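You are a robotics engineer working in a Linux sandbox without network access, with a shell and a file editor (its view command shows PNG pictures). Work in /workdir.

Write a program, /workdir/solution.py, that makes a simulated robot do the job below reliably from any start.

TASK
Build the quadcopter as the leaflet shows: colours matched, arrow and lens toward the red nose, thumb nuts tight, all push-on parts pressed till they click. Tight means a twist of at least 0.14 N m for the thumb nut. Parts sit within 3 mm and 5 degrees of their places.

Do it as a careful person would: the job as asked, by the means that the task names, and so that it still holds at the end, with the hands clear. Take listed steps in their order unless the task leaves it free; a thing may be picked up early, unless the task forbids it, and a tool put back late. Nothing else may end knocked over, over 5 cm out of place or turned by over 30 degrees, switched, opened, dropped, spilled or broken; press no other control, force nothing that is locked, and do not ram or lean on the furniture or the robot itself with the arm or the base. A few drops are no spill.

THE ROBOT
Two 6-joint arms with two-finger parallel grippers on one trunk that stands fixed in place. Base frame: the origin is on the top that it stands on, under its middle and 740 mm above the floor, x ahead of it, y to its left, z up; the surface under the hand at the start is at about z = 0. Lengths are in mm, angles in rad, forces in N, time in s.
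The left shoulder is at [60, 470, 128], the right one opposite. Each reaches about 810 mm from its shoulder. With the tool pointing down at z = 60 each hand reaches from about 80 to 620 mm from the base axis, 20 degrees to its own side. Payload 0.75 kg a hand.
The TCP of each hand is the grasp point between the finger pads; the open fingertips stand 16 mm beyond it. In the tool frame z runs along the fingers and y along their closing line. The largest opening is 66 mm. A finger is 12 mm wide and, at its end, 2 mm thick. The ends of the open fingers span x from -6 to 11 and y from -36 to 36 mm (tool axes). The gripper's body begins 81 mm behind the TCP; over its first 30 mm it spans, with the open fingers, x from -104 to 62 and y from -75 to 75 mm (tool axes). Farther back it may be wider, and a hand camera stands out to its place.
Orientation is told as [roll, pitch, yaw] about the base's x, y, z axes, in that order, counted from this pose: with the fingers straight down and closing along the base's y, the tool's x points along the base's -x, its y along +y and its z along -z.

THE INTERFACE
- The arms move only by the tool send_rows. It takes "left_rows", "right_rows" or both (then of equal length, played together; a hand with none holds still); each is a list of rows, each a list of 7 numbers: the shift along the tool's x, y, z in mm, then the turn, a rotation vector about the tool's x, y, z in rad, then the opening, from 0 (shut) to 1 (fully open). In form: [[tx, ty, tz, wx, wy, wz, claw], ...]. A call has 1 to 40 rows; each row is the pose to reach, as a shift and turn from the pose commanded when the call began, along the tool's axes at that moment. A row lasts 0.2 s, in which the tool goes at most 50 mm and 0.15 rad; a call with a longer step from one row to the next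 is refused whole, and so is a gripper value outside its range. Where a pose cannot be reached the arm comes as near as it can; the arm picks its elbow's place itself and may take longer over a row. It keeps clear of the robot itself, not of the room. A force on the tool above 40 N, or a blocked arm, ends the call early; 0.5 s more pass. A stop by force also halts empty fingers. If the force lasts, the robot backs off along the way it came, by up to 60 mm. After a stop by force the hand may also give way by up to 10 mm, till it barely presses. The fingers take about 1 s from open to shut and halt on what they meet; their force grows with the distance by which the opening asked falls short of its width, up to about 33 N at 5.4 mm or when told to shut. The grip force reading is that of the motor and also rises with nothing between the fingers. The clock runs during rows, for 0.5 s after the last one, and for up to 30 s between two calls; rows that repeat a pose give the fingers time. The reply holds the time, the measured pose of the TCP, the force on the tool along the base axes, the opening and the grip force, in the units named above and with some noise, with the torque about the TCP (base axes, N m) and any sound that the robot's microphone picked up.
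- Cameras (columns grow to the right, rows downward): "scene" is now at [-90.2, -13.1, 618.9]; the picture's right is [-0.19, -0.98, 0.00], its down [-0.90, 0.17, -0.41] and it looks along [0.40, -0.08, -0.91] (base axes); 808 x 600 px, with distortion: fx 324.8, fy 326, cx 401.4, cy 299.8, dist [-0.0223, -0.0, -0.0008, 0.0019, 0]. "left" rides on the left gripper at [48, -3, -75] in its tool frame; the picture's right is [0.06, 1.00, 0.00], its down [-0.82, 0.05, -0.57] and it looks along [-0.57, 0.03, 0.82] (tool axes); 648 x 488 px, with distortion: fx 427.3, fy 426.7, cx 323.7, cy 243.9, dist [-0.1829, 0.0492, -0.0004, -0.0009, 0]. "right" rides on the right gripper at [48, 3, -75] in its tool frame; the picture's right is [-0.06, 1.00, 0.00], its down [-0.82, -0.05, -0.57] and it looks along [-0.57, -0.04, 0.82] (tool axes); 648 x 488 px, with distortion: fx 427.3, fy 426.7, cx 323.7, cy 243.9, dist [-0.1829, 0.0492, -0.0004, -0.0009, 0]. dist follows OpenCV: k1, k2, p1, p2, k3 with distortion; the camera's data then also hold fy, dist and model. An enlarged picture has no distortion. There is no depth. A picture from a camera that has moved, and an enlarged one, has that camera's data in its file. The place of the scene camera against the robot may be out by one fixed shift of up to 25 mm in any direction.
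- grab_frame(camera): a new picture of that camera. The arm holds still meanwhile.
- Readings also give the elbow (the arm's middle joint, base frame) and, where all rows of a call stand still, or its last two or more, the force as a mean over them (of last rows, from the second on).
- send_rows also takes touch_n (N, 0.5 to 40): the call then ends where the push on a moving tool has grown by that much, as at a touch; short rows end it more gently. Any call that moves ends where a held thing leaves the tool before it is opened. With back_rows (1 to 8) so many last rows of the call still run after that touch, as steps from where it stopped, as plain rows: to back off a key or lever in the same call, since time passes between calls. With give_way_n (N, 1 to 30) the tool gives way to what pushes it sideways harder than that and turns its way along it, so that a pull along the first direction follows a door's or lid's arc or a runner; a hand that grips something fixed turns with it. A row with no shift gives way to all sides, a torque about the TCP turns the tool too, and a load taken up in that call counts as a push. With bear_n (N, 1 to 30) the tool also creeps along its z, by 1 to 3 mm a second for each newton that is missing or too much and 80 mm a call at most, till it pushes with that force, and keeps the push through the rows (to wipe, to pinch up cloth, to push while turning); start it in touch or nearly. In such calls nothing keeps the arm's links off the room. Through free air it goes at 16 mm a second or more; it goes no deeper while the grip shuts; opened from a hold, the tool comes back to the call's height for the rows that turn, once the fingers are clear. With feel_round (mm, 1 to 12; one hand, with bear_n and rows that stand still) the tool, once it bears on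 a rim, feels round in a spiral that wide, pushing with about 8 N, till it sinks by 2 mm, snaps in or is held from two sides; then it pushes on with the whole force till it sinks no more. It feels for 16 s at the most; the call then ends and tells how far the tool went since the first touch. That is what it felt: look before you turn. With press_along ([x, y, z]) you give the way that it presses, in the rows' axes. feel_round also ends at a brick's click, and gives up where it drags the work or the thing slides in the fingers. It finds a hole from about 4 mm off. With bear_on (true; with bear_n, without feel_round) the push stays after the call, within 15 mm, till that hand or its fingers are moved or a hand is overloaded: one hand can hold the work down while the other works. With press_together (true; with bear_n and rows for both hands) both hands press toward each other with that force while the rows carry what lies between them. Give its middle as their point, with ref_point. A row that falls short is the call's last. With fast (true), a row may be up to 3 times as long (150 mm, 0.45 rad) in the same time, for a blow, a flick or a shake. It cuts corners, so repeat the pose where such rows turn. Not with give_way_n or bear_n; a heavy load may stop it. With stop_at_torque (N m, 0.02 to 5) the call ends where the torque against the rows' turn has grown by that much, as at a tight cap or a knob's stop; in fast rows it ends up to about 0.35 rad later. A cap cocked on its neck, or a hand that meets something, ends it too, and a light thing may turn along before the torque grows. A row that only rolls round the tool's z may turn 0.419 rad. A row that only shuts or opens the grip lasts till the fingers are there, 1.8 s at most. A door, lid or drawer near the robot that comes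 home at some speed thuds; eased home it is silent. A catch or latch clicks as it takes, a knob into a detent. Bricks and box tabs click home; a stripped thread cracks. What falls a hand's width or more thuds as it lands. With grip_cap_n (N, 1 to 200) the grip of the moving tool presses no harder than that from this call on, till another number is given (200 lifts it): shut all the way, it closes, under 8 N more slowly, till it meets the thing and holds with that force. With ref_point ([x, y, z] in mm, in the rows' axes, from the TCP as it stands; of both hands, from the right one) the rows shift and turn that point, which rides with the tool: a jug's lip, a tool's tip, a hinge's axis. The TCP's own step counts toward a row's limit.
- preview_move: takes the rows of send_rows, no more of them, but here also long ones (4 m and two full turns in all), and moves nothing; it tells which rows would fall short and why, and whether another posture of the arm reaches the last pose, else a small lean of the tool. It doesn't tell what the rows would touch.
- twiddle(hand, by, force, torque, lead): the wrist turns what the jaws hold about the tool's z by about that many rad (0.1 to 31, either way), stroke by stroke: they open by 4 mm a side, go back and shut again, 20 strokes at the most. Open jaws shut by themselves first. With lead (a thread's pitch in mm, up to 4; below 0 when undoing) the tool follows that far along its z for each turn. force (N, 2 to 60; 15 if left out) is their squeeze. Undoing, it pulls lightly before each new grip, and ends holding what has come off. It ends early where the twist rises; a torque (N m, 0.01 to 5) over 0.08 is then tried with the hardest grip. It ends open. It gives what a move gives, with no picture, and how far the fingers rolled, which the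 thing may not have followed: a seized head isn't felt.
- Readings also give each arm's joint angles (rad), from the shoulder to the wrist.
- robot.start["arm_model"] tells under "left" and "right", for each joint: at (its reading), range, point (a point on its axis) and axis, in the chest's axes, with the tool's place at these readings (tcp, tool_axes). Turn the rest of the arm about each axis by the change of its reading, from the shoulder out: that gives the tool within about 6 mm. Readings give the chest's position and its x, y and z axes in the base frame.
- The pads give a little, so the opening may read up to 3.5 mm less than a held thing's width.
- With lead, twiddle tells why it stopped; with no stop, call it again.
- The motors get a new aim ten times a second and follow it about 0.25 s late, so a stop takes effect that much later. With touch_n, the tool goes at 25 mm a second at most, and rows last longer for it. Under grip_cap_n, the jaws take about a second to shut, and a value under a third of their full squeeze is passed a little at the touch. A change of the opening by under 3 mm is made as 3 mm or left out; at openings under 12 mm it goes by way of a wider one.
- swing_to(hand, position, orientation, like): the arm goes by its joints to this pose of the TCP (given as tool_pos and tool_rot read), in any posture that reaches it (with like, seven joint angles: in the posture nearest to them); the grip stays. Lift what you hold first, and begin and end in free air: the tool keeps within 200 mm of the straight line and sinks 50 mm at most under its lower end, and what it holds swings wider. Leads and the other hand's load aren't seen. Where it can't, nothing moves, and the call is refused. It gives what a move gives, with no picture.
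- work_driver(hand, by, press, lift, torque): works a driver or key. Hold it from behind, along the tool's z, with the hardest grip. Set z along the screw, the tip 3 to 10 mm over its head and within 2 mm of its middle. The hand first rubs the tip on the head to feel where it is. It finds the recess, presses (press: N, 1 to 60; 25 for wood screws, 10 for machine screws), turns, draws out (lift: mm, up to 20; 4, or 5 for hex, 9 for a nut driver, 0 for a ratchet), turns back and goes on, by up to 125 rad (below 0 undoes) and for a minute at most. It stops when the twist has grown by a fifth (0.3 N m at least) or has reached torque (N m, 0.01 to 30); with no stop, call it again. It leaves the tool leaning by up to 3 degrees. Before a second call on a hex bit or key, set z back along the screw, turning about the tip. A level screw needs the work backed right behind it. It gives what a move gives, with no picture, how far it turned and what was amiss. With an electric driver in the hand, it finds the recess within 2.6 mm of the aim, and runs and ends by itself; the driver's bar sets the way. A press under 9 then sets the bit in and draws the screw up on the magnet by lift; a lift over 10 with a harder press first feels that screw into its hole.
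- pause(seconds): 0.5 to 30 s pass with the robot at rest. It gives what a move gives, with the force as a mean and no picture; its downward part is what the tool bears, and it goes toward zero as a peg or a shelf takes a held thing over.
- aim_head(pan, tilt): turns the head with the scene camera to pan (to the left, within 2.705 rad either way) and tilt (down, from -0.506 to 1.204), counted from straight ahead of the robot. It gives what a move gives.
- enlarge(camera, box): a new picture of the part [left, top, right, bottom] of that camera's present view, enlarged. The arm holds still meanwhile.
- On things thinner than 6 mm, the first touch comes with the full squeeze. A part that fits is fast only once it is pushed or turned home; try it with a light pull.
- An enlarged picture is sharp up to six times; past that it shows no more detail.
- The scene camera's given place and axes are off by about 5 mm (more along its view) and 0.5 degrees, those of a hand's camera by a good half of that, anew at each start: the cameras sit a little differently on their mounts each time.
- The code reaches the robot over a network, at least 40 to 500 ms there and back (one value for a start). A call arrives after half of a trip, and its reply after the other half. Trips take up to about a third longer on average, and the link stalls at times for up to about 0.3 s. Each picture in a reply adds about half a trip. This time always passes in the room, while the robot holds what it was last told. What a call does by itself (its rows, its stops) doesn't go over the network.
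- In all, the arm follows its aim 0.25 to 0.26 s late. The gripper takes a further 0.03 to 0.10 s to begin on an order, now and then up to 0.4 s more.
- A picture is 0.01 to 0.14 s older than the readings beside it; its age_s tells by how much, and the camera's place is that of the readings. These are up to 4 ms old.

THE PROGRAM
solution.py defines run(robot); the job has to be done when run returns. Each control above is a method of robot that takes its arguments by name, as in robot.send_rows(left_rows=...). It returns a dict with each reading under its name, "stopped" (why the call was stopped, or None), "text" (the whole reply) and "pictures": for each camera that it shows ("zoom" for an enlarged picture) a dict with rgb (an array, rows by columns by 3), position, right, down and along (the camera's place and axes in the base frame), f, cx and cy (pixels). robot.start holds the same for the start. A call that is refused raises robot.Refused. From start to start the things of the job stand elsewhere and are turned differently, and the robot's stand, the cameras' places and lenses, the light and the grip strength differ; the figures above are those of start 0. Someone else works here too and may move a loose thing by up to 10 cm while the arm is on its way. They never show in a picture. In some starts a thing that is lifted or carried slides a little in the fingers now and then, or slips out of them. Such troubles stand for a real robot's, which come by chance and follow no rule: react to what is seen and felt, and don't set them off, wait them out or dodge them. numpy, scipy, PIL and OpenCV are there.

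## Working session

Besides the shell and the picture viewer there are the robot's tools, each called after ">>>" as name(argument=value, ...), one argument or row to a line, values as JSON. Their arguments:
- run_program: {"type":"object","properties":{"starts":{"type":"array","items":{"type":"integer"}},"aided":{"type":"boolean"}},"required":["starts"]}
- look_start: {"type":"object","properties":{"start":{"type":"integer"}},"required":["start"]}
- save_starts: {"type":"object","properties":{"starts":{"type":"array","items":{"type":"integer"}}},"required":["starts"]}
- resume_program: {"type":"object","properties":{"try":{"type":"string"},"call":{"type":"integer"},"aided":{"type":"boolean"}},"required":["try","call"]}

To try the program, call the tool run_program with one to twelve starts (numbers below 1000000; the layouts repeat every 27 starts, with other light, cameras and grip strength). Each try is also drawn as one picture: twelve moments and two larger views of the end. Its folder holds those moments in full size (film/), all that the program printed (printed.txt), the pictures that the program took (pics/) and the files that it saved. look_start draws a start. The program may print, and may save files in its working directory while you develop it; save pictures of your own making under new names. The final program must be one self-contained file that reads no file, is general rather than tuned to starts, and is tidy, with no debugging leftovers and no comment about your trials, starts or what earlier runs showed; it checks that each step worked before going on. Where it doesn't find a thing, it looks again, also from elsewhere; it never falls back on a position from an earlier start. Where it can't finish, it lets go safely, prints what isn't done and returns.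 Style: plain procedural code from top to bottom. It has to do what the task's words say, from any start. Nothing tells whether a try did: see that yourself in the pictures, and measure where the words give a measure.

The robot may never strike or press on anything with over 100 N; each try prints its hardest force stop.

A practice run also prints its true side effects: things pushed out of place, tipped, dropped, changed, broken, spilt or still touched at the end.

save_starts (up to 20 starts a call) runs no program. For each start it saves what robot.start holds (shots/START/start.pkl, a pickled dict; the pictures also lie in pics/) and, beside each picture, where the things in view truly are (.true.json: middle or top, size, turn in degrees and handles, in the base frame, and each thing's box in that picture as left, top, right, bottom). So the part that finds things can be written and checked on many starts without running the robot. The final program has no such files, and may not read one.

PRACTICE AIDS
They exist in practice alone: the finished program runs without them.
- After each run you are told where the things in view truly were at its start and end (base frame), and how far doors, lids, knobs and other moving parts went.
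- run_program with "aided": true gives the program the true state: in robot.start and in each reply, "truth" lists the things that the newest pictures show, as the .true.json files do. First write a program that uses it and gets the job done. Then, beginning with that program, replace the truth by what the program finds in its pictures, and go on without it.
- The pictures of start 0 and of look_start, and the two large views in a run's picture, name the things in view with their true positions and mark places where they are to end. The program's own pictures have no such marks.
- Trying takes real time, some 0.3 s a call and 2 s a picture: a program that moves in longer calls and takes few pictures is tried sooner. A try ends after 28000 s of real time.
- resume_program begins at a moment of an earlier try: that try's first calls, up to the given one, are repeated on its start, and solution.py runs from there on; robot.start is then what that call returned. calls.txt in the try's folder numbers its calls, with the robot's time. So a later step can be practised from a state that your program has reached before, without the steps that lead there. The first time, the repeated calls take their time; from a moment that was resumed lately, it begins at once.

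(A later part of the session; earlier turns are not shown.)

```bash
cd /workdir/dev; cat d_kin.py e_parts.py f_find.py
```

```text
# ---------------------------------------------------------------- the arms

SHOULDER = dict(left=np.array([60.0, 470.0, 128.0]), right=np.array([60.0, -470.0, 128.0]))
UPPER_ARM, FOREARM, WRIST_TO_TCP = np.array([59.55, 0.0, 300.0]), 300.0, 200.0
FINGERS_DOWN = np.diag([-1.0, 1.0, -1.0, 1.0])
JOINT_AXES = np.array([UP, (0, 1, 0), (0, 1, 0), UP, (0, 1, 0), UP])
JOINT_LOW = np.array([-3.05, -1.81, 0.04, -3.05, -1.83, -3.05])
JOINT_HIGH = np.array([3.05, 1.22, 3.10, 3.05, 2.19, 3.05])


def links(hand, joints):
    """The frames after each of the six joints, and then the tool's."""
    offsets = (SHOULDER[hand], (0, 0, 0), UPPER_ARM, FOREARM * UP, (0, 0, 0), (0, 0, 0))
    frames = [np.eye(4)]
    for offset, axis, angle in zip(offsets, JOINT_AXES, joints):
        frames.append(frames[-1] @ shift(offset) @ turn(axis * angle))
    return frames[1:] + [frames[-1] @ shift(0, 0, WRIST_TO_TCP)]


def jacobian(hand, joints):
    frames = links(hand, joints)
    axes = np.array([frame[:3, :3] @ axis for frame, axis in zip(frames, JOINT_AXES)])
    return np.c_[np.cross(axes, [frames[6][:3, 3] - frame[:3, 3] for frame in frames[:6]]), axes].T


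def joints_for(hand, tool):
    """The joint angles (elbow up) that put the tool there; the arm stretched out if it is too far."""
    x, y, z = tool[:3, 3] - WRIST_TO_TCP * tool[:3, 2] - SHOULDER[hand]
    upper, span = norm(UPPER_ARM), norm((x, y, z))
    bend = np.arccos(np.clip((span ** 2 - upper ** 2 - FOREARM ** 2) / (2 * upper * FOREARM), -1, 1))
    lean = np.arctan2(np.hypot(x, y), z) - np.arctan2(FOREARM * np.sin(bend), upper + FOREARM * np.cos(bend))
    waist, crank = np.arctan2(y, x), np.arctan2(UPPER_ARM[0], UPPER_ARM[2])
    w = (turn(0, 0, waist) @ turn(0, lean + bend, 0)).T @ tool
    return np.array([waist, lean - crank, bend + crank, np.arctan2(w[1, 2], w[0, 2]),
                     np.arccos(np.clip(w[2, 2], -1, 1)), np.arctan2(w[2, 1], -w[2, 0])])


def lever(offset):
    """Carries a small shift and turn over to a point at this offset."""
    matrix = np.eye(6)
    matrix[:3, 3:] = np.cross(offset, np.eye(3))
    return matrix


def weight_levers(hand, joints):
    """The levers (in 100 mm) by which the hand's weight turns each joint."""
    return -(lever(-120 * links(hand, joints)[6][:3, 2]) @ jacobian(hand, joints))[2] / 100


# ---------------------------------------------------------------- the parts

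STUD_CIRCLE, MOTOR_REACH, DECK_TOP = 48.0, 62.0, 21.0
CORNERS = [turn(0, 0, PI / 4 + k * PI / 2) for k in range(4)]
CORNER_COLOURS = ("purple", "orange", "purple", "orange")
FINGER = [(9.25, -0.06, 15.75), (9.25, 1.49, 15.75), (-0.78, -0.06, 15.75), (-0.78, 1.49, 15.75),
          (19.5, 5.7, -40.8), (19.5, 29.7, -40.8), (-28.7, 7.75, -60.8), (-28.7, 60, -60.8)]


def capsule(x0, x1, r, z0, z1, bevel=0.0):
    end = drum(r, z0, z1, x1, 0, bevel)
    return np.vstack([end[end[:, 0] > x1 - 0.01], block(x0, x1, -r, r, z0, z1, bevel)])


def rounded(x0, x1, y, corner, z0, z1):
    return slab([(x + side * corner * a, y - corner * b) for x, side in ((x0, 1), (x1, -1))
                 for a, b in ((0, 1), (0.3, 0.3), (1, 0))], z0, z1)


def fingers(opening, colour="finger"):
    return [solid([(x, side * (opening / 2 + y), z) for x, y, z in FINGER], colour) for side in (-1, 1)]


def body_shape(_):
    shape = [(slab([(29.8, 14), (14, 29.8), (-29.8, 14), (-14, 29.8)], 2.75, 8), "black"),
             (slab([(30.5, 12.8), (61.9, 12.8), (81.7, 0.01)], 3.5, 7.4), "red"), (drum(15, 0, 2.75), "vague")]
    for corner, colour in zip(CORNERS, CORNER_COLOURS):
        shape += [(apply(corner, points), name) for points, name in (
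            (capsule(20, 47.9, 13.8, 2.75, 8, 0.5), "black"),
            (block(33, 55, 9.4, 12.45, 8, 12, 0.6), colour), (block(33, 55, -12.45, -9.4, 8, 12, 0.6), colour),
            (lathe([(2.5, 8), (2.5, 27.8), (1.7, 28.8)], STUD_CIRCLE), "steel"))]
    return shape


def arm_shape(colour):
    x = MOTOR_REACH
    return [(block(-10, x, -9.05, 9.05, 0, 9.05, 0.5), colour), (drum(14.2, 0, 9.05, x, 0, 0.5), colour),
            (drum(5, -8, 0, x, 0, 0.5), colour), (drum(11, 9.05, 13.1, x), "vague"),
            (drum(12.95, 13.1, 28.2, x, 0, 1.05), "black"), (lathe([(2.5, 28.2), (2.5, 34.5), (1.5, 36.2)], x), "steel"),
            (drum(3.08, 9.05, 9.07), "hole"), (block(20, x - 11, -2.6, 2.6, 9.05, 10.2), "vague")]


def deck_shape(_):
    shape = []
    for z0, z1, colour in ((3.95, 4, "grey"), (0, 3.95, "side")):
        shape += [(rounded(-74.2, 60, 21.95, 6.2, z0, z1), colour), (block(-22, 22, -27.9, 27.9, z0, z1), colour),
                  (apply(turn(0, 0, PI), capsule(50, 84.8, 9.85, z0, z1)), colour)]
        shape += [(apply(corner, capsule(20, 47.8, 9.8, z0, z1)), colour) for corner in CORNERS]
    shape += [(apply(corner, drum(3.18, 4, 4.02, STUD_CIRCLE)), "hole") for corner in CORNERS]
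    for x, length, width, top in ((0, 17.85, 17.85, 8), (47, 12.8, 12.8, 8), (-48, 23, 17.9, 14)):
        shape += [(block(x - length, x + length, -width, width, 4, top - 0.05), "wall"),
                  (block(x - length, x + length, -width, width, top - 0.05, top), "top")]
    return shape + [(lathe([(2.4, 4), (2.4, 10.6), (1.4, 12.1)], -85), "yellow")]


def nut_shape(_):
    return [(drum(7, 0, 3), "side"), (drum(9.8, 3, 13), "side"),
            (drum(9.7, 13, 13.02), "top"), (drum(2.85, 13.02, 13.04), "hole")]


def controller_shape(_):
    return [(block(-15, 15, -15, 15, 0, 8.7, 0.8), "black"), (block(-15, 15, -15, 15, 8.7, 13.2, 0.4), "green"),
            (slab([(12.05, 0.01), (2, 8.2)], 13.2, 13.3), "white"), (slab([(-8.05, 3.05), (2, 3.05)], 13.2, 13.3), "white")]


def canopy_shape(_):
    return [(np.vstack([rounded(-half, half, half, 3.1, z0, z1)
                        for half, z0, z1 in ((21, 0, 15.7), (17.8, 21, 21), (10.25, 24.2, 24.2))]), "yellow")]


def battery_shape(_):
    return [(block(-20, 20, -14.9, 14.9, 0, 25.9, 1.9), "blue")]


def camera_shape(_):
    lens = lathe([(6.4, 10), (6.4, 17.6), (4.9, 19.1)])
    return [(block(-10, 10, -10, 10, 0, 22, 1.2), "red"), (apply(shift(0, 0, 14) @ turn(0, PI / 2, 0), lens), "black")]


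def antenna_shape(_):
    return [(drum(8, 0, 8.9, bevel=0.5), "black"), (drum(7.95, 8.9, 15.9, bevel=1.2), "black"),
            (drum(2.1, 15.9, 36.3), "black"), (drum(6.85, 36.3, 46, bevel=1.1), "black")]


def propeller_shape(colour):
    twist = turn(0.36 if colour == "orange" else -0.36, 0, 0)
    blade = apply(shift(0, 0, 5.6) @ twist, slab([(6, 1.85), (14, 6.45), (27, 7.9), (41, 6.25), (50, 2.5)], -0.5, 0.5))
    hub = lathe([(7.45, 0), (7.45, 10.85), (6.9, 14.3), (4.75, 16.9), (0.5, 17.75)])
    return [(hub, colour), (blade, colour), (blade * (-1, -1, 1), colour)]


SHAPES = dict(body=body_shape, arm=arm_shape, deck=deck_shape, nut=nut_shape, controller=controller_shape,
              canopy=canopy_shape, battery=battery_shape, camera=camera_shape, antenna=antenna_shape,
              propeller=propeller_shape)
# kind, the colour that it is looked for by, how many there are
KIT = [("body", "red", 1), ("arm", "orange", 2), ("arm", "purple", 2), ("deck", "grey", 1), ("nut", "top", 4),
       ("controller", "green", 1), ("canopy", "yellow", 1), ("battery", "blue", 1), ("camera", "red", 1),
       ("antenna", "black", 1), ("propeller", "orange", 2), ("propeller", "purple", 2)]
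# the turn about its z after which a part looks the same, where that is not a full one
SYMMETRY = dict(nut=0, antenna=0, canopy=PI / 2, battery=PI, propeller=PI)


def resting(solids, tilt):
    """The pose of a part that lies on the table at this tilt, with its middle over the origin."""
    points = apply(tilt, np.vstack([s["points"] for s in solids]))
    return shift(-(points.min(0) + points.max(0)) * (0.5, 0.5, 0) - UP * points[:, 2].min()) @ tilt


def new_part(kind, colour):
    solids = [solid(points, name) for points, name in SHAPES[kind](colour)]
    rest = resting(solids, turn(0, dict(arm=-0.1, antenna=PI / 2 + 0.035).get(kind, 0), 0))
    points = np.vstack([s["points"] for s in solids])
    middle = (points.min(0) + points.max(0)) / 2
    return dict(kind=kind, colour=colour, solids=solids, upright=rest, rest=rest, middle=middle,
                radius=norm(points - middle, axis=1).max(), place="table", pose=None, merit=0.0)


# ---------------------------------------------------------------- searching a picture

def silhouette(things, lens, size):
    """Paints solids, the highest last; gives the running number of the solid at each pixel, or -1."""
    canvas = np.full(size, -1, np.int16)
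    for number, (points, _) in sorted(enumerate(things), key=lambda thing: thing[1][1]):
        cv2.fillConvexPoly(canvas, cv2.convexHull(np.round(lens(points) * 16).astype(np.int32)), number, cv2.LINE_8, 4)
    return canvas


def hidden_pixels(pic, things):
    """Where in the picture the things, given in the camera's frame, block the view."""
    mask = np.zeros(pic["rgb"].shape[:2], np.float32)
    rows, cols = np.mgrid[0:mask.shape[0]:4, 0:mask.shape[1]:4]
    hit = first_hits(things, to_rays(pic, np.c_[cols.ravel(), rows.ravel()]))[1] >= 0
    mask[::4, ::4] = hit.reshape(rows.shape)
    return cv2.dilate(mask, np.ones((11, 11)))


def colour_maps(rgb, colours):
    """For each colour, how well the pixels agree with it, from -1 to 1."""
    mat = likeness(rgb, "mat")
    plain = dict(hole=likeness(rgb, "black"), vague=0.5 + 0 * mat, side=0.7 - 0.4 * mat)
    return {c: 2 * (likeness(rgb, c) if c in HUES else plain.get(c, 1 - mat)).astype(np.float32) - 1 for c in colours}


def scan(shot, part, poses, reach):
    """Tries the poses, each shifted by up to reach mm; gives (score, pose) pairs, the best first."""
    pic, camera = shot["pics"][0], shot["camera"]
    centres = np.array([apply(pose, part["middle"]) for pose in poses])
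    centre = centres.mean(0)
    along = unit(centre - camera[:3, 3])
    right = unit(np.cross(camera[:3, 1], along))
    view = shift(camera[:3, 3])
    view[:3, :3] = np.c_[right, np.cross(along, right), along]
    distance = norm(centre - camera[:3, 3])
    grain = max(part["radius"] / 22, 0.7 * distance / pic["f"])
    half = int((1.15 * part["radius"] + norm(centres - centre, axis=1).max()) / grain) + 4
    slack = int(reach / grain) + 1
    rows, cols = np.mgrid[-half - slack:half + slack + 1, -half - slack:half + slack + 1] * grain
    rays = np.dstack([cols, rows, distance + 0 * rows]) @ (camera[:3, :3].T @ view[:3, :3]).T
    rays = np.clip(rays[..., :2] / np.maximum(rays[..., 2:], 1), -1.3, 1.3)
    pixels = to_pixels(pic, rays).astype(np.float32)
    rgb = cv2.remap(pic["rgb"], pixels, None, cv2.INTER_LINEAR) * pic["gain"]
    known = 1 - cv2.remap(shot["hidden"], pixels, None, cv2.INTER_LINEAR, borderValue=1)
    colours = [s["colour"] for s in part["solids"]]
    maps = {c: m * known for c, m in colour_maps(rgb, {*colours, "mat"}).items()}
    to_view, results = inv(view), []

    def lens(points):
        seen = apply(to_view, points)
        return seen[:, :2] / seen[:, 2:] * distance / grain + half

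    for pose in poses:
        placed = [apply(pose, s["points"]) for s in part["solids"]]
        canvas = silhouette([(p, p[:, 2].max()) for p in placed], lens, (2 * half + 1,) * 2)
        inside = (canvas >= 0).astype(np.float32)
        masks = {c: np.isin(canvas, [i for i, name in enumerate(colours) if name == c]).astype(np.float32)
                 for c in set(colours)}
        masks["mat"] = cv2.dilate(inside, np.ones((7, 7))) - inside
        weights = {c: np.sqrt(m.sum()) * (c != "vague") for c, m in masks.items()}
        score = sum(cv2.matchTemplate(maps[c], masks[c], cv2.TM_CCORR) / weight
                    for c, weight in weights.items() if weight) / sum(weights.values())
        row, col = np.unravel_index(score.argmax(), score.shape)
        ray = view[:3, :3] @ ((col - slack) * grain, (row - slack) * grain, distance)
        moved = camera[:3, 3] + ray * (centre[2] - camera[2, 3]) / ray[2] - centre
        results.append((float(score.max()), shift(moved) @ pose))
    return sorted(results, key=lambda result: -result[0])


def all_turns(part, spot, rest):
    """The part resting over the spot, turned every way that looks different."""
    period = SYMMETRY.get(part["kind"], 2 * PI) if rest[2, 2] ** 2 > 0.8 else 2 * PI
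    return [shift(spot[0], spot[1]) @ turn(0, 0, yaw) @ rest for yaw in np.arange(0, period + 0.01, PI / 12)[:-1 if period else 1]]


def blobs(shot, colour):
    """Patches of a colour that lie on the mat: their places on the table and their areas."""
    pic, camera = shot["pics"][0], shot["camera"]
    small = cv2.resize(pic["rgb"], None, fx=0.5, fy=0.5, interpolation=cv2.INTER_AREA) * pic["gain"]
    free = shot["hidden"][::2, ::2] == 0
    if "mat" not in shot:
        shot["mat"] = (likeness(small, "mat") > 0.5) & free
    mask = ((colour_maps(small, [colour])[colour] > 0) & free).astype(np.uint8)
    count, labels, stats, middles = cv2.connectedComponentsWithStats(cv2.morphologyEx(mask, cv2.MORPH_CLOSE, np.ones((3, 3))))
    found = []
    for k in np.flatnonzero(stats[1:, 4] > 5) + 1:
        ray = np.r_[to_rays(pic, middles[k] * 2 + 0.5)[0], 1]
        way = camera[:3, :3] @ ray
        depth = (12 - camera[2, 3]) / min(way[2], -0.01)
        spot, area = camera[:3, 3] + way * depth, stats[k, 4] * (2 * depth / pic["f"]) ** 2
        if -60 < spot[0] < 760 and abs(spot[1]) < 760 and 50 < area < 15000:
            blob = (labels == k).astype(np.uint8)
            around = (cv2.dilate(blob, np.ones((3, 3)), iterations=int(4 * pic["f"] / depth) + 1) > blob) & free
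            if shot["mat"][around].sum() > 0.25 * around.sum():
                found.append((spot, area))
    return found


# the area in mm2 that a part shows of the colour it is looked for by
AREAS = dict(body=(300, 1800), arm=(250, 3000), deck=(1500, 15000), nut=(50, 700), controller=(200, 1600),
             canopy=(500, 4000), battery=(400, 3500), camera=(150, 1400), antenna=(80, 1200), propeller=(200, 2200))


def sightings(shot, part):
    """Everything in the picture that looks like the part: (score, pose) pairs, the best first."""
    low, high = AREAS[part["kind"]]
    found = []
    for spot, area in blobs(shot, part["colour"]):
        if low < area < high:
            anchor = apply(part["rest"], (52, 0, 0)) * (1, 1, 0) if part["kind"] == "body" else np.zeros(3)
            poses = all_turns(part, spot, shift(-anchor) @ part["rest"])
            found.append(scan(shot, part, poses, 0.5 * part["radius"] + 4)[0])
    found.sort(key=lambda result: -result[0])
    return [(score, pose) for k, (score, pose) in enumerate(found)
            if all(norm(apply(pose, part["middle"]) - apply(other, part["middle"])) > 15 for _, other in found[:k])]
```

```bash
cd /workdir/dev; cat g_map.py h_world.py i_move.py
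```

```text
# ---------------------------------------------------------------- the map

# An arm's error terms, with their usual values and spreads: six joint offsets, the sag of four joints,
# the fingers' place on the wrist, the stand's place, and a remainder that holds near one posture only.
ERROR_USUAL = np.r_[0, 0.003, 0, 0, 0, 0, 0, 0.001, 0.02, 0, -0.6, 0, -0.4, 0, 0, 0, 0, 1.3, 0, 0, np.zeros(6)]
ERROR_SPREAD = np.r_[0.012, 0.008, 0.006, 0.035, 0.028, 0.02, 0.001, 0.001, 0.04, 0.005,
                     0.4, 0.3, 1.2, 0.003, 0.003, 5, 2.5, 1.2, 0.003, 0.007, [0.6] * 3, [0.003] * 3]
TERMS = dict(left=np.arange(26), right=np.arange(26, 52))


def tool_reading(w, hand):
    pose = shift(w["reply"][hand + "_tool_pos"])
    pose[:3, :3] = Rotation.from_euler("xyz", w["reply"][hand + "_tool_rot"]).as_matrix()
    return pose @ FINGERS_DOWN


def joint_reading(w, hand):
    return joints_for(hand, tool_reading(w, hand))


def fading(w, hand, joints):
    return np.exp(-norm((joints - w["looked"][hand]) * (1, 1, 1, 1, 1, 0.3)) / 0.7)


def true_tool(w, hand, joints=None):
    """Where the tool truly is when the joints read so."""
    joints = joint_reading(w, hand) if joints is None else joints
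    terms = w["error"][TERMS[hand]]
    sag = np.r_[0, terms[6:10] * weight_levers(hand, joints)[1:5], 0]
    tool = links(hand, joints + terms[:6] + sag)[6] @ nudged(np.eye(4), np.r_[terms[10:15], 0])
    stand = lever(tool[:3, 3] - SHOULDER[hand])[:, :5]
    return nudged(tool, stand @ terms[15:20] + fading(w, hand, joints) * terms[20:])


def error_slopes(hand, joints):
    """How the true tool pose changes with each error term."""
    slopes, tool = jacobian(hand, joints), links(hand, joints)[6]
    return np.c_[slopes, (slopes * weight_levers(hand, joints))[:, 1:5], np.kron(np.eye(2), tool[:3, :3])[:, :5],
                 lever(tool[:3, 3] - SHOULDER[hand])[:, :5], np.eye(6)]


def reading_for(w, hand, tool):
    """What the arm reads when the tool is truly there."""
    reading = tool
    for _ in range(4):
        joints = joints_for(hand, reading)
        reading = tool @ inv(true_tool(w, hand, joints)) @ links(hand, joints)[6]
    return reading


def doubt(w, part, spread):
    """Loosens the map's hold on a part by this spread (mm, rad)."""
    w["cov"][part["slot"], part["slot"]] += np.square(spread)


def put_on_map(w, part, pose, rest=None, spread=(50, 50, 0.15, 0.003, 0.003, 0.5)):
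    """Enters a part as resting on the table about there."""
    part["rest"] = part["upright"] if rest is None else rest
    middle = apply(pose, part["middle"])
    flat = turn(0, 0, yaw_of(pose @ inv(part["rest"]))) @ part["rest"]
    part["pose"] = shift((middle - apply(flat, part["middle"])) * (1, 1, 0)) @ flat
    w["cov"][part["slot"]] = w["cov"][:, part["slot"]] = 0
    doubt(w, part, spread)


def lying(w, *but):
    """The parts known to lie on the table, the drone among them."""
    return [part for part in w["parts"] if part["pose"] is not None and not any(part is other for other in but)]


def surprise(w, shot, part, seen):
    """A sighting's departure from the map, the slopes of that departure, and its covariance."""
    slopes = np.zeros((6, len(w["cov"])))
    slopes[:, part["slot"]] = np.eye(6)
    slopes[:, TERMS[shot["hand"]]] = (-lever(part["pose"][:3, 3] - shot["tool"][:3, 3])
                                      @ error_slopes(shot["hand"], shot["joints"]))
    return gap(part["pose"], seen), slopes, slopes @ w["cov"] @ slopes.T


def learn(w, shot, part, seen, information):
    """Folds a sighting into the map and the arm's error terms, unless it fits neither."""
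    sight = apply(seen, part["middle"]) - shot["camera"][:3, 3]
    noise = np.diag(np.square([0.1] * 3 + [0.002 + 0.1 / part["radius"]] * 3))
    noise[:3, :3] += np.outer(sight, sight) * (0.002 + 0.1 / part["radius"]) ** 2
    miss, slopes, cov = surprise(w, shot, part, seen)
    weight = np.linalg.solve(np.eye(6) + information @ (noise + cov), information)
    if miss @ weight @ miss > 60:
        return False
    gain = w["cov"] @ slopes.T @ weight / max(1, miss @ weight @ miss / 15)
    step = gain @ miss
    w["cov"] = w["cov"] - gain @ slopes @ w["cov"]
    w["cov"] = (w["cov"] + w["cov"].T) / 2
    w["error"] += step[:len(w["error"])]
    for other in lying(w):
        other["pose"] = nudged(other["pose"], step[other["slot"]])
    shot["tool"] = true_tool(w, shot["hand"], shot["joints"])
    shot["camera"] = shot["tool"] @ w["mount"][shot["hand"]]
    return True


# ---------------------------------------------------------------- looking

def camera_pose(raw):
    pose = shift(raw["position"])
    pose[:3, :3] = Rotation.from_matrix(np.array([raw["right"], raw["down"], raw["along"]]).T).as_matrix()
    return pose


def find_mount(w, hand, raw):
    """The camera's true place on the tool, from the fingers in its picture; None if they aren't made out."""
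    given = inv(camera_pose(raw)) @ tool_reading(w, hand)
    tool, quality, _, _ = fit([picture(raw)], np.eye(4), fingers(w["reply"][hand + "_opening"], "black"), given,
                              [3, 3, 3, 0.004, 0.004, 0.004], reaches=(40, 25, 14, 6, 3))
    return inv(tool), quality


def take_shot(w, hand, zoom_on=None, span=45.0):
    """A picture by the hand's camera and, if a point is given, an enlarged one of the span around it."""
    joints = joint_reading(w, hand)
    fade, remainder = fading(w, hand, joints), TERMS[hand][20:]
    w["error"][remainder] *= fade
    w["cov"][remainder] *= fade
    w["cov"][:, remainder] *= fade
    w["cov"][remainder, remainder] += (1.02 - fade ** 2) * ERROR_SPREAD[20:] ** 2
    w["looked"][hand] = joints
    tool = true_tool(w, hand)
    pic = picture(w["robot"].grab_frame(camera=hand)["pictures"][hand])
    jaws = fingers(w["reply"][hand + "_opening"])
    shot = dict(hand=hand, joints=joints, tool=tool, camera=tool @ w["mount"][hand], pics=[pic], jaws=jaws)
    shot["hidden"] = hidden_pixels(pic, [(jaws, inv(w["mount"][hand]))])
    if zoom_on is not None:
        seen = apply(inv(shot["camera"]), zoom_on)
        size = np.array(pic["rgb"].shape[1::-1])
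        half = size * min(0.5, span * pic["f"] / seen[2] / size[1])
        middle = np.clip(to_pixels(pic, seen[:2] / seen[2]), half, size - half)
        box = [int(edge) for edge in (*(middle - half), *(middle + half))]
        shot["pics"].append(dict(picture(w["robot"].enlarge(camera=hand, box=box)["pictures"]["zoom"]), gain=pic["gain"]))
    return shot


def in_the_way(w, shot, part):
    """The things that may hide the part or stand behind it, as (solids, pose) pairs."""
    things = [(shot["jaws"], shot["tool"])]
    held = w["held"][shot["hand"]]
    if held is not None and held is not part:
        things.append((held["solids"], shot["tool"] @ held["grip"]))
    where = shot["tool"][:3, 3] if held is part else (w["body"]["pose"] if part["pose"] is None else part["pose"])[:3, 3]
    return things + [(other["solids"], other["pose"]) for other in lying(w, part)
                     if norm(other["pose"][:2, 3] - where[:2]) < other["radius"] + part["radius"] + 40]


def in_view(shot, point, margin=15):
    seen = apply(inv(shot["camera"]), point)
    if seen[2] < 20 or norm(seen[:2]) > 1.2 * seen[2]:
        return False
    col, row = to_pixels(shot["pics"][0], seen[:2] / seen[2])
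    return in_frame(shot["pics"][0], np.array([col, row]), margin) and not shot["hidden"][int(row), int(col)]


def refine(w, shot, part, pose, spread=(10, 10, 10, 0.07, 0.07, 0.15)):
    """Fits a part's outline, starting from this pose; gives the pose, the fit's quality and its information."""
    others = in_the_way(w, shot, part)
    found, quality, count, information = fit(shot["pics"][:1], shot["camera"], part["solids"], pose, spread, others, (10, 5, 3))
    if len(shot["pics"]) > 1:
        found, quality, count, information = fit(shot["pics"], shot["camera"], part["solids"], found, spread, others,
                                                 (6, 4), prior=pose)
    return found, quality * min(1, count / 20), information


def observe(w, shot, part, reach=0.0):
    """Checks that a part lies where the map has it, give or take reach mm, and improves the map by it."""
    pose = part["pose"]
    if reach:
        score, pose = scan(shot, part, [pose], reach)[0]
        if score < 0.25:
            return False
    spread = np.hypot(3 * np.sqrt(np.diag(surprise(w, shot, part, pose)[2])), [2 + reach / 3] * 3 + [0.02] * 3)
    pose, quality, information = refine(w, shot, part, pose, spread)
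    say('  observe', name_of(part), quality, deg(gap(part["pose"], pose)))  #D
    return quality > 0.4 and learn(w, shot, part, pose, information)


def alike(part, other):
    return (part["kind"], part["colour"]) == (other["kind"], other["colour"])


def nearest_look(part, pose):
    """Of the poses in which the part looks as it does in this one, that nearest to its pose on the map."""
    period = SYMMETRY.get(part["kind"], 2 * PI)
    twist = yaw_of(inv(pose) @ part["pose"])
    return pose @ turn(0, 0, twist - wrapped(twist, period) if period else twist)


def part_of_another(part, pose, others):
    """Whether what looks like this part is rather a piece of a larger one; others are (part, pose) pairs."""
    return any(other["radius"] > part["radius"]
               and depth_in(other["solids"], apply(inv(place) @ pose, [part["middle"]])) > -7 for other, place in others)


def take_stock(w, shot):
    """Enters all that a picture shows of the loose parts into the map."""
    loose = [part for part in w["parts"] if part["place"] == "table"]
    found = []
    for k, part in enumerate(loose):
        if not any(alike(part, other) for other in loose[:k]):
            for score, pose in sightings(shot, part):
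                if score > 0.3:
                    pose, quality, _, information = fit(shot["pics"][:1], shot["camera"], part["solids"], pose,
                                                        [15, 15, 15, 0.08, 0.08, 0.2], [(shot["jaws"], shot["tool"])],
                                                        (10, 5, 3))
                    if score * quality > (0.37 if part["kind"] == "nut" else 0.24):
                        found.append((score * quality, part, pose, information))
    camera, matched = shot["camera"], []
    for merit, sample, pose, information in sorted(found, key=lambda f: -f[1]["radius"] - f[0]):
        pose = shot["camera"] @ inv(camera) @ pose
        twins = [part for part in loose if alike(part, sample) and not any(part is other for other in matched)]
        if not twins or part_of_another(sample, pose, [(other, other["pose"]) for other in lying(w)]):
            continue
        part = min(twins, key=lambda twin: np.inf if twin["pose"] is None else norm(twin["pose"][:2, 3] - pose[:2, 3]))
        if part["pose"] is None or not learn(w, shot, part, nearest_look(part, pose), information):
            if part["pose"] is None or norm(apply(part["pose"], part["middle"]) - apply(pose, part["middle"])) > 18:
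                part = min(twins, key=lambda twin: twin["merit"])
            if merit < part["merit"]:
                continue
            put_on_map(w, part, pose)
            learn(w, shot, part, pose, information)
        part["merit"] = max(part["merit"], merit)
        matched.append(part)
    for part in lying(w):
        if part_of_another(part, part["pose"], [(other, other["pose"]) for other in matched]):
            part.update(pose=None, merit=0.0)


def new_world(robot):
    """All that is known at the start."""
    parts = [new_part(kind, colour) for kind, colour, count in KIT for _ in range(count)]
    for k, part in enumerate(parts):
        part["slot"] = 52 + 6 * k + np.arange(6)
    w = dict(robot=robot, reply=robot.start, parts=parts, body=parts[0], error=np.tile(ERROR_USUAL, 2),
             cov=np.diag(np.r_[ERROR_SPREAD, ERROR_SPREAD, np.zeros(6 * len(parts))] ** 2))
    w["body"]["bare"] = w["body"]["solids"]
    w["aim"] = {hand: tool_reading(w, hand) for hand in HANDS}
    w["looked"] = {hand: joint_reading(w, hand) for hand in HANDS}
    w["mount"] = {hand: find_mount(w, hand, robot.start["pictures"][hand])[0] for hand in HANDS}
    w["lens"] = {hand: picture(robot.start["pictures"][hand]) for hand in HANDS}
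    w["claw"], w["held"] = dict.fromkeys(HANDS, 1.0), dict.fromkeys(HANDS)
    w["free"] = np.zeros(LEAFLET_GRID.shape[:2], np.uint8)
    return w


# ---------------------------------------------------------------- moving

FULL_OPENING, TRAVEL_HEIGHT = 66.0, 150.0
JOINT_STIFFNESS = np.array([43.0, 265.0, 227.0, 10.4, 37.0, 10.4])
TIP = np.array([3.5, 0.0, 16.0])


class Setback(Exception):
    """A step did not go as it should."""


def play(hand, joints):
    """By how much each joint trails its command: the middle and half the width of its friction band."""
    load = weight_levers(hand, joints)[1]
    return np.array([0, 10 - 5 * load, 2, 0, -5, 0]) / 1000, np.array([1.6, 4 + 1.65 * abs(load), 6, 3, 3.5, 1.6]) / 1000


def trailing(hand, joints, aims):
    """What the joints will read after these commands."""
    for aim in aims:
        wanted = joints_for(hand, aim)
        middle, half = play(hand, wanted)
        joints = np.clip(joints, wanted - middle - half, wanted - middle + half)
    return joints


def take_reply(w, hand, reply, reset):
    """Keeps a reply; reset tells that the robot has set its command to where the hand is."""
    w["reply"] = reply
    if reset:
        joints = joint_reading(w, hand)
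        w["aim"][hand] = links(hand, joints + play(hand, joints)[0])[6]
    return reply


def send(w, hand, aims, opening=None, free=True, **options):
    """Sends the commanded poses as rows and tells whether they all ran; free: nothing should be in the way."""
    if opening is not None:
        w["claw"][hand] = float(np.clip(opening / FULL_OPENING, 0, 1))
    expected, back = trailing(hand, joint_reading(w, hand), aims), inv(w["aim"][hand])
    rows = [[*(back @ aim)[:3, 3].tolist(), *turn_of(back @ aim).tolist(), w["claw"][hand]] for aim in aims]
    reply = w["robot"].send_rows(**{hand + "_rows": rows}, **options)
    cut = bool(reply["stopped"]) or "out of reach" in reply["text"]
    w["aim"][hand] = aims[-1]
    take_reply(w, hand, reply, cut)
    if free and not cut:
        trust = 0.5 if norm(gap(inv(back), aims[-1])[:3]) < 20 else 0.9
        w["aim"][hand] = links(hand, joints_for(hand, aims[-1]) + trust * (joint_reading(w, hand) - expected))[6]
    dbg_reply(w, hand, reply, expected)  #D
    return not cut


def set_jaws(w, hand, opening, **options):
    return send(w, hand, [w["aim"][hand]] * 2, opening, free=False, **options)


def leg(hand, start, end, straight):
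    """Poses after start up to end, a row's step apart: along a straight line, or else joint by joint."""
    first, last, step = joints_for(hand, start), joints_for(hand, end), gap(start, end)
    for count in range(1, 200):
        poses = [nudged(start, step * t) if straight else links(hand, first + (last - first) * t)[6]
                 for t in np.linspace(0, 1, count + 1)]
        steps = np.array([gap(a, b) for a, b in zip(poses, poses[1:])])
        if norm(steps[:, :3], axis=1).max() < 42 and norm(steps[:, 3:], axis=1).max() < 0.13:
            break
    return poses[1:]


def follow(w, hand, aims, opening=None):
    for first in range(0, len(aims), 20):
        batch = aims[first:first + 20]
        if not send(w, hand, batch + batch[-1:], opening):
            raise Setback(f"the {hand} arm's move was cut short")


def aim_to_reach(w, hand, goal, joints):
    """The command that brings the joints from these readings to the tool's goal."""
    wanted = joints_for(hand, reading_for(w, hand, goal))
    middle, half = play(hand, wanted)
    return links(hand, wanted + middle + half * np.clip((wanted - joints) / 0.002, -1, 1))[6]


def move_to(w, hand, goal, opening=None):
    """A short straight move to a true pose of the tool."""
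    follow(w, hand, leg(hand, w["aim"][hand], aim_to_reach(w, hand, goal, joint_reading(w, hand)), True), opening)


def shifts_to(w, hand, point, places, twist=(0, 0, 0)):
    """Commands that turn the tool by twist and take its point through the places, friction allowed for."""
    aim, joints, aims = nudged(w["aim"][hand], np.r_[0, 0, 0, twist]), joint_reading(w, hand), []
    for place in places:
        tool, slopes = true_tool(w, hand, joints), jacobian(hand, joints)
        wanted = joints_for(hand, aim)
        middle, half = play(hand, wanted)
        to_joints, to_point = inv(jacobian(hand, wanted))[:, :3], (lever(tool[:3, :3] @ point) @ slopes)[:3]
        way, step = place - apply(tool, point), np.zeros(3)
        for _ in range(150):
            lag = wanted + to_joints @ step - middle - joints
            step += 0.3 * (way - to_point @ (lag - np.clip(lag, -half, half)))
        aim = shift(step * min(1, 45 / max(norm(step), 1e-6))) @ aim
        joints = trailing(hand, joints, [aim])
        aims.append(aim)
    return aims


def step_to(w, hand, point, place, free=True, twist=(0, 0, 0)):
    """One small step of the tool's point toward a place; gives what is left of the way."""
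    if not send(w, hand, shifts_to(w, hand, point, [place], twist) * 2, free=free):
        raise Setback(f"the {hand} hand met something")
    return place - apply(true_tool(w, hand), point)


def steer(w, hand, point, goal, tolerance, stride=4.0):
    """Brings the tool to the goal in strides, and then its point sideways to within the tolerance."""
    start, place = apply(true_tool(w, hand), point), apply(goal, point)
    count = int(np.ceil(norm(place - start) / stride + 0.01))
    for k in range(1, count + 8):
        twist = gap(true_tool(w, hand), goal)[3:]
        twist *= min(1, 0.06 / max(norm(twist), 1e-6)) * (norm(twist) > 0.007 and k <= count + 2)
        share = np.minimum(k / count * np.array([1.5, 1.5, 1]), 1)
        miss = step_to(w, hand, point, start + (place - start) * share, twist=twist)
        if k >= count and norm(miss * (1, 1, 0.4)) < tolerance * (1 + 0.1 * (k - count)):
            break
    return miss


def sink(w, hand, point, way, stride=2.0):
    """Moves the tool's point by way without correcting, so that what it meets can guide it."""
    start = apply(true_tool(w, hand), point)
    shares = np.linspace(0, 1, int(np.clip(norm(way) / stride, 1, 30)) + 2)[1:]
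    aims = shifts_to(w, hand, point, start + shares[:, None] * way)
    return send(w, hand, aims + aims[-1:], free=False)


def pressing(w, hand, point, force):
    """The command under which the tool, held up at its point where it is, presses down with this force."""
    joints = joint_reading(w, hand)
    levers = -(lever(tool_reading(w, hand)[:3, :3] @ point) @ jacobian(hand, joints))[2] / 1000
    middle, half = play(hand, joints)
    return links(hand, joints + middle + levers * force / JOINT_STIFFNESS + half * np.clip(levers * force, -1, 1))[6]


def press(w, hand, point, force):
    """Goes over gently to pressing straight down with the force; none lets go of the push."""
    start, step = w["aim"][hand], gap(w["aim"][hand], pressing(w, hand, point, force))
    aims = [nudged(start, step * share) for share in np.linspace(0, 1, int(norm(step[:3]) / 4) + 3)[1:]]
    return send(w, hand, aims + aims[-1:] * 2, free=False)


def wrist_of(hand, tool):
    return tool[:3, 3] - WRIST_TO_TCP * tool[:3, 2] - SHOULDER[hand]


def within_reach(hand, tool, span=596.0):
    """The tool drawn toward the shoulder as far as the arm's length demands."""
    wrist = wrist_of(hand, tool)
    excess = norm(wrist[:2]) - np.sqrt(span ** 2 - wrist[2] ** 2)
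    return shift(-max(excess, 0) * unit(wrist * (1, 1, 0))) @ tool


def lifted(hand, tool):
    return within_reach(hand, shift(0, 0, max(TRAVEL_HEIGHT - tool[2, 3], 0)) @ tool)


def in_the_clear(hand, tool):
    """The nearest pose where the hand can swing and roll clear of the pole, the leaflet and its own base."""
    x, y, _ = wrist_of(hand, tool)
    waist, reach = np.arctan2(y, x), np.hypot(x, y)
    around = shift(SHOULDER[hand])
    return (around @ turn(0, 0, np.clip(waist, -1.2, 1.2)) @ shift(np.clip(reach, 240, 420) - reach)
            @ turn(0, 0, -waist) @ inv(around) @ tool)


def travel(w, hand, goal, opening=None):
    """Takes the tool up, across and down to a true pose."""
    start, end = w["aim"][hand], reading_for(w, hand, goal)
    stops = [start, lifted(hand, start), lifted(hand, end)]
    if norm(gap(start, end) * (1, 1, 0, 200, 200, 200)) > 90:
        stops[2:2] = [in_the_clear(hand, stop) for stop in stops[1:]]
    aims = [aim for k, (a, b) in enumerate(zip(stops, stops[1:])) if norm(a - b) > 0.01 for aim in leg(hand, a, b, k == 0)]
    last = aim_to_reach(w, hand, goal, joints_for(hand, stops[-1]))
    follow(w, hand, aims + leg(hand, stops[-1], last, True), opening)


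def station(hand, inward, reach, height, tilt=0.0, roll=0.0):
    """A pose by the waist's turn toward the middle, the distance from the shoulder and the lean outward."""
    side = 1 if hand == "right" else -1
    return (shift(*SHOULDER[hand][:2]) @ turn(0, 0, side * inward) @ shift(reach, 0, height) @ turn(0, -tilt, 0)
            @ FINGERS_DOWN @ turn(0, 0, -side * roll))


def park(w, hand):
    goal = station(hand, 0, 280, 260)
    if norm(tool_reading(w, hand)[:3, 3] - goal[:3, 3]) > 50:
        travel(w, hand, goal)


def make_room_for(w, hand):
    park(w, HANDS[1 - HANDS.index(hand)])
```

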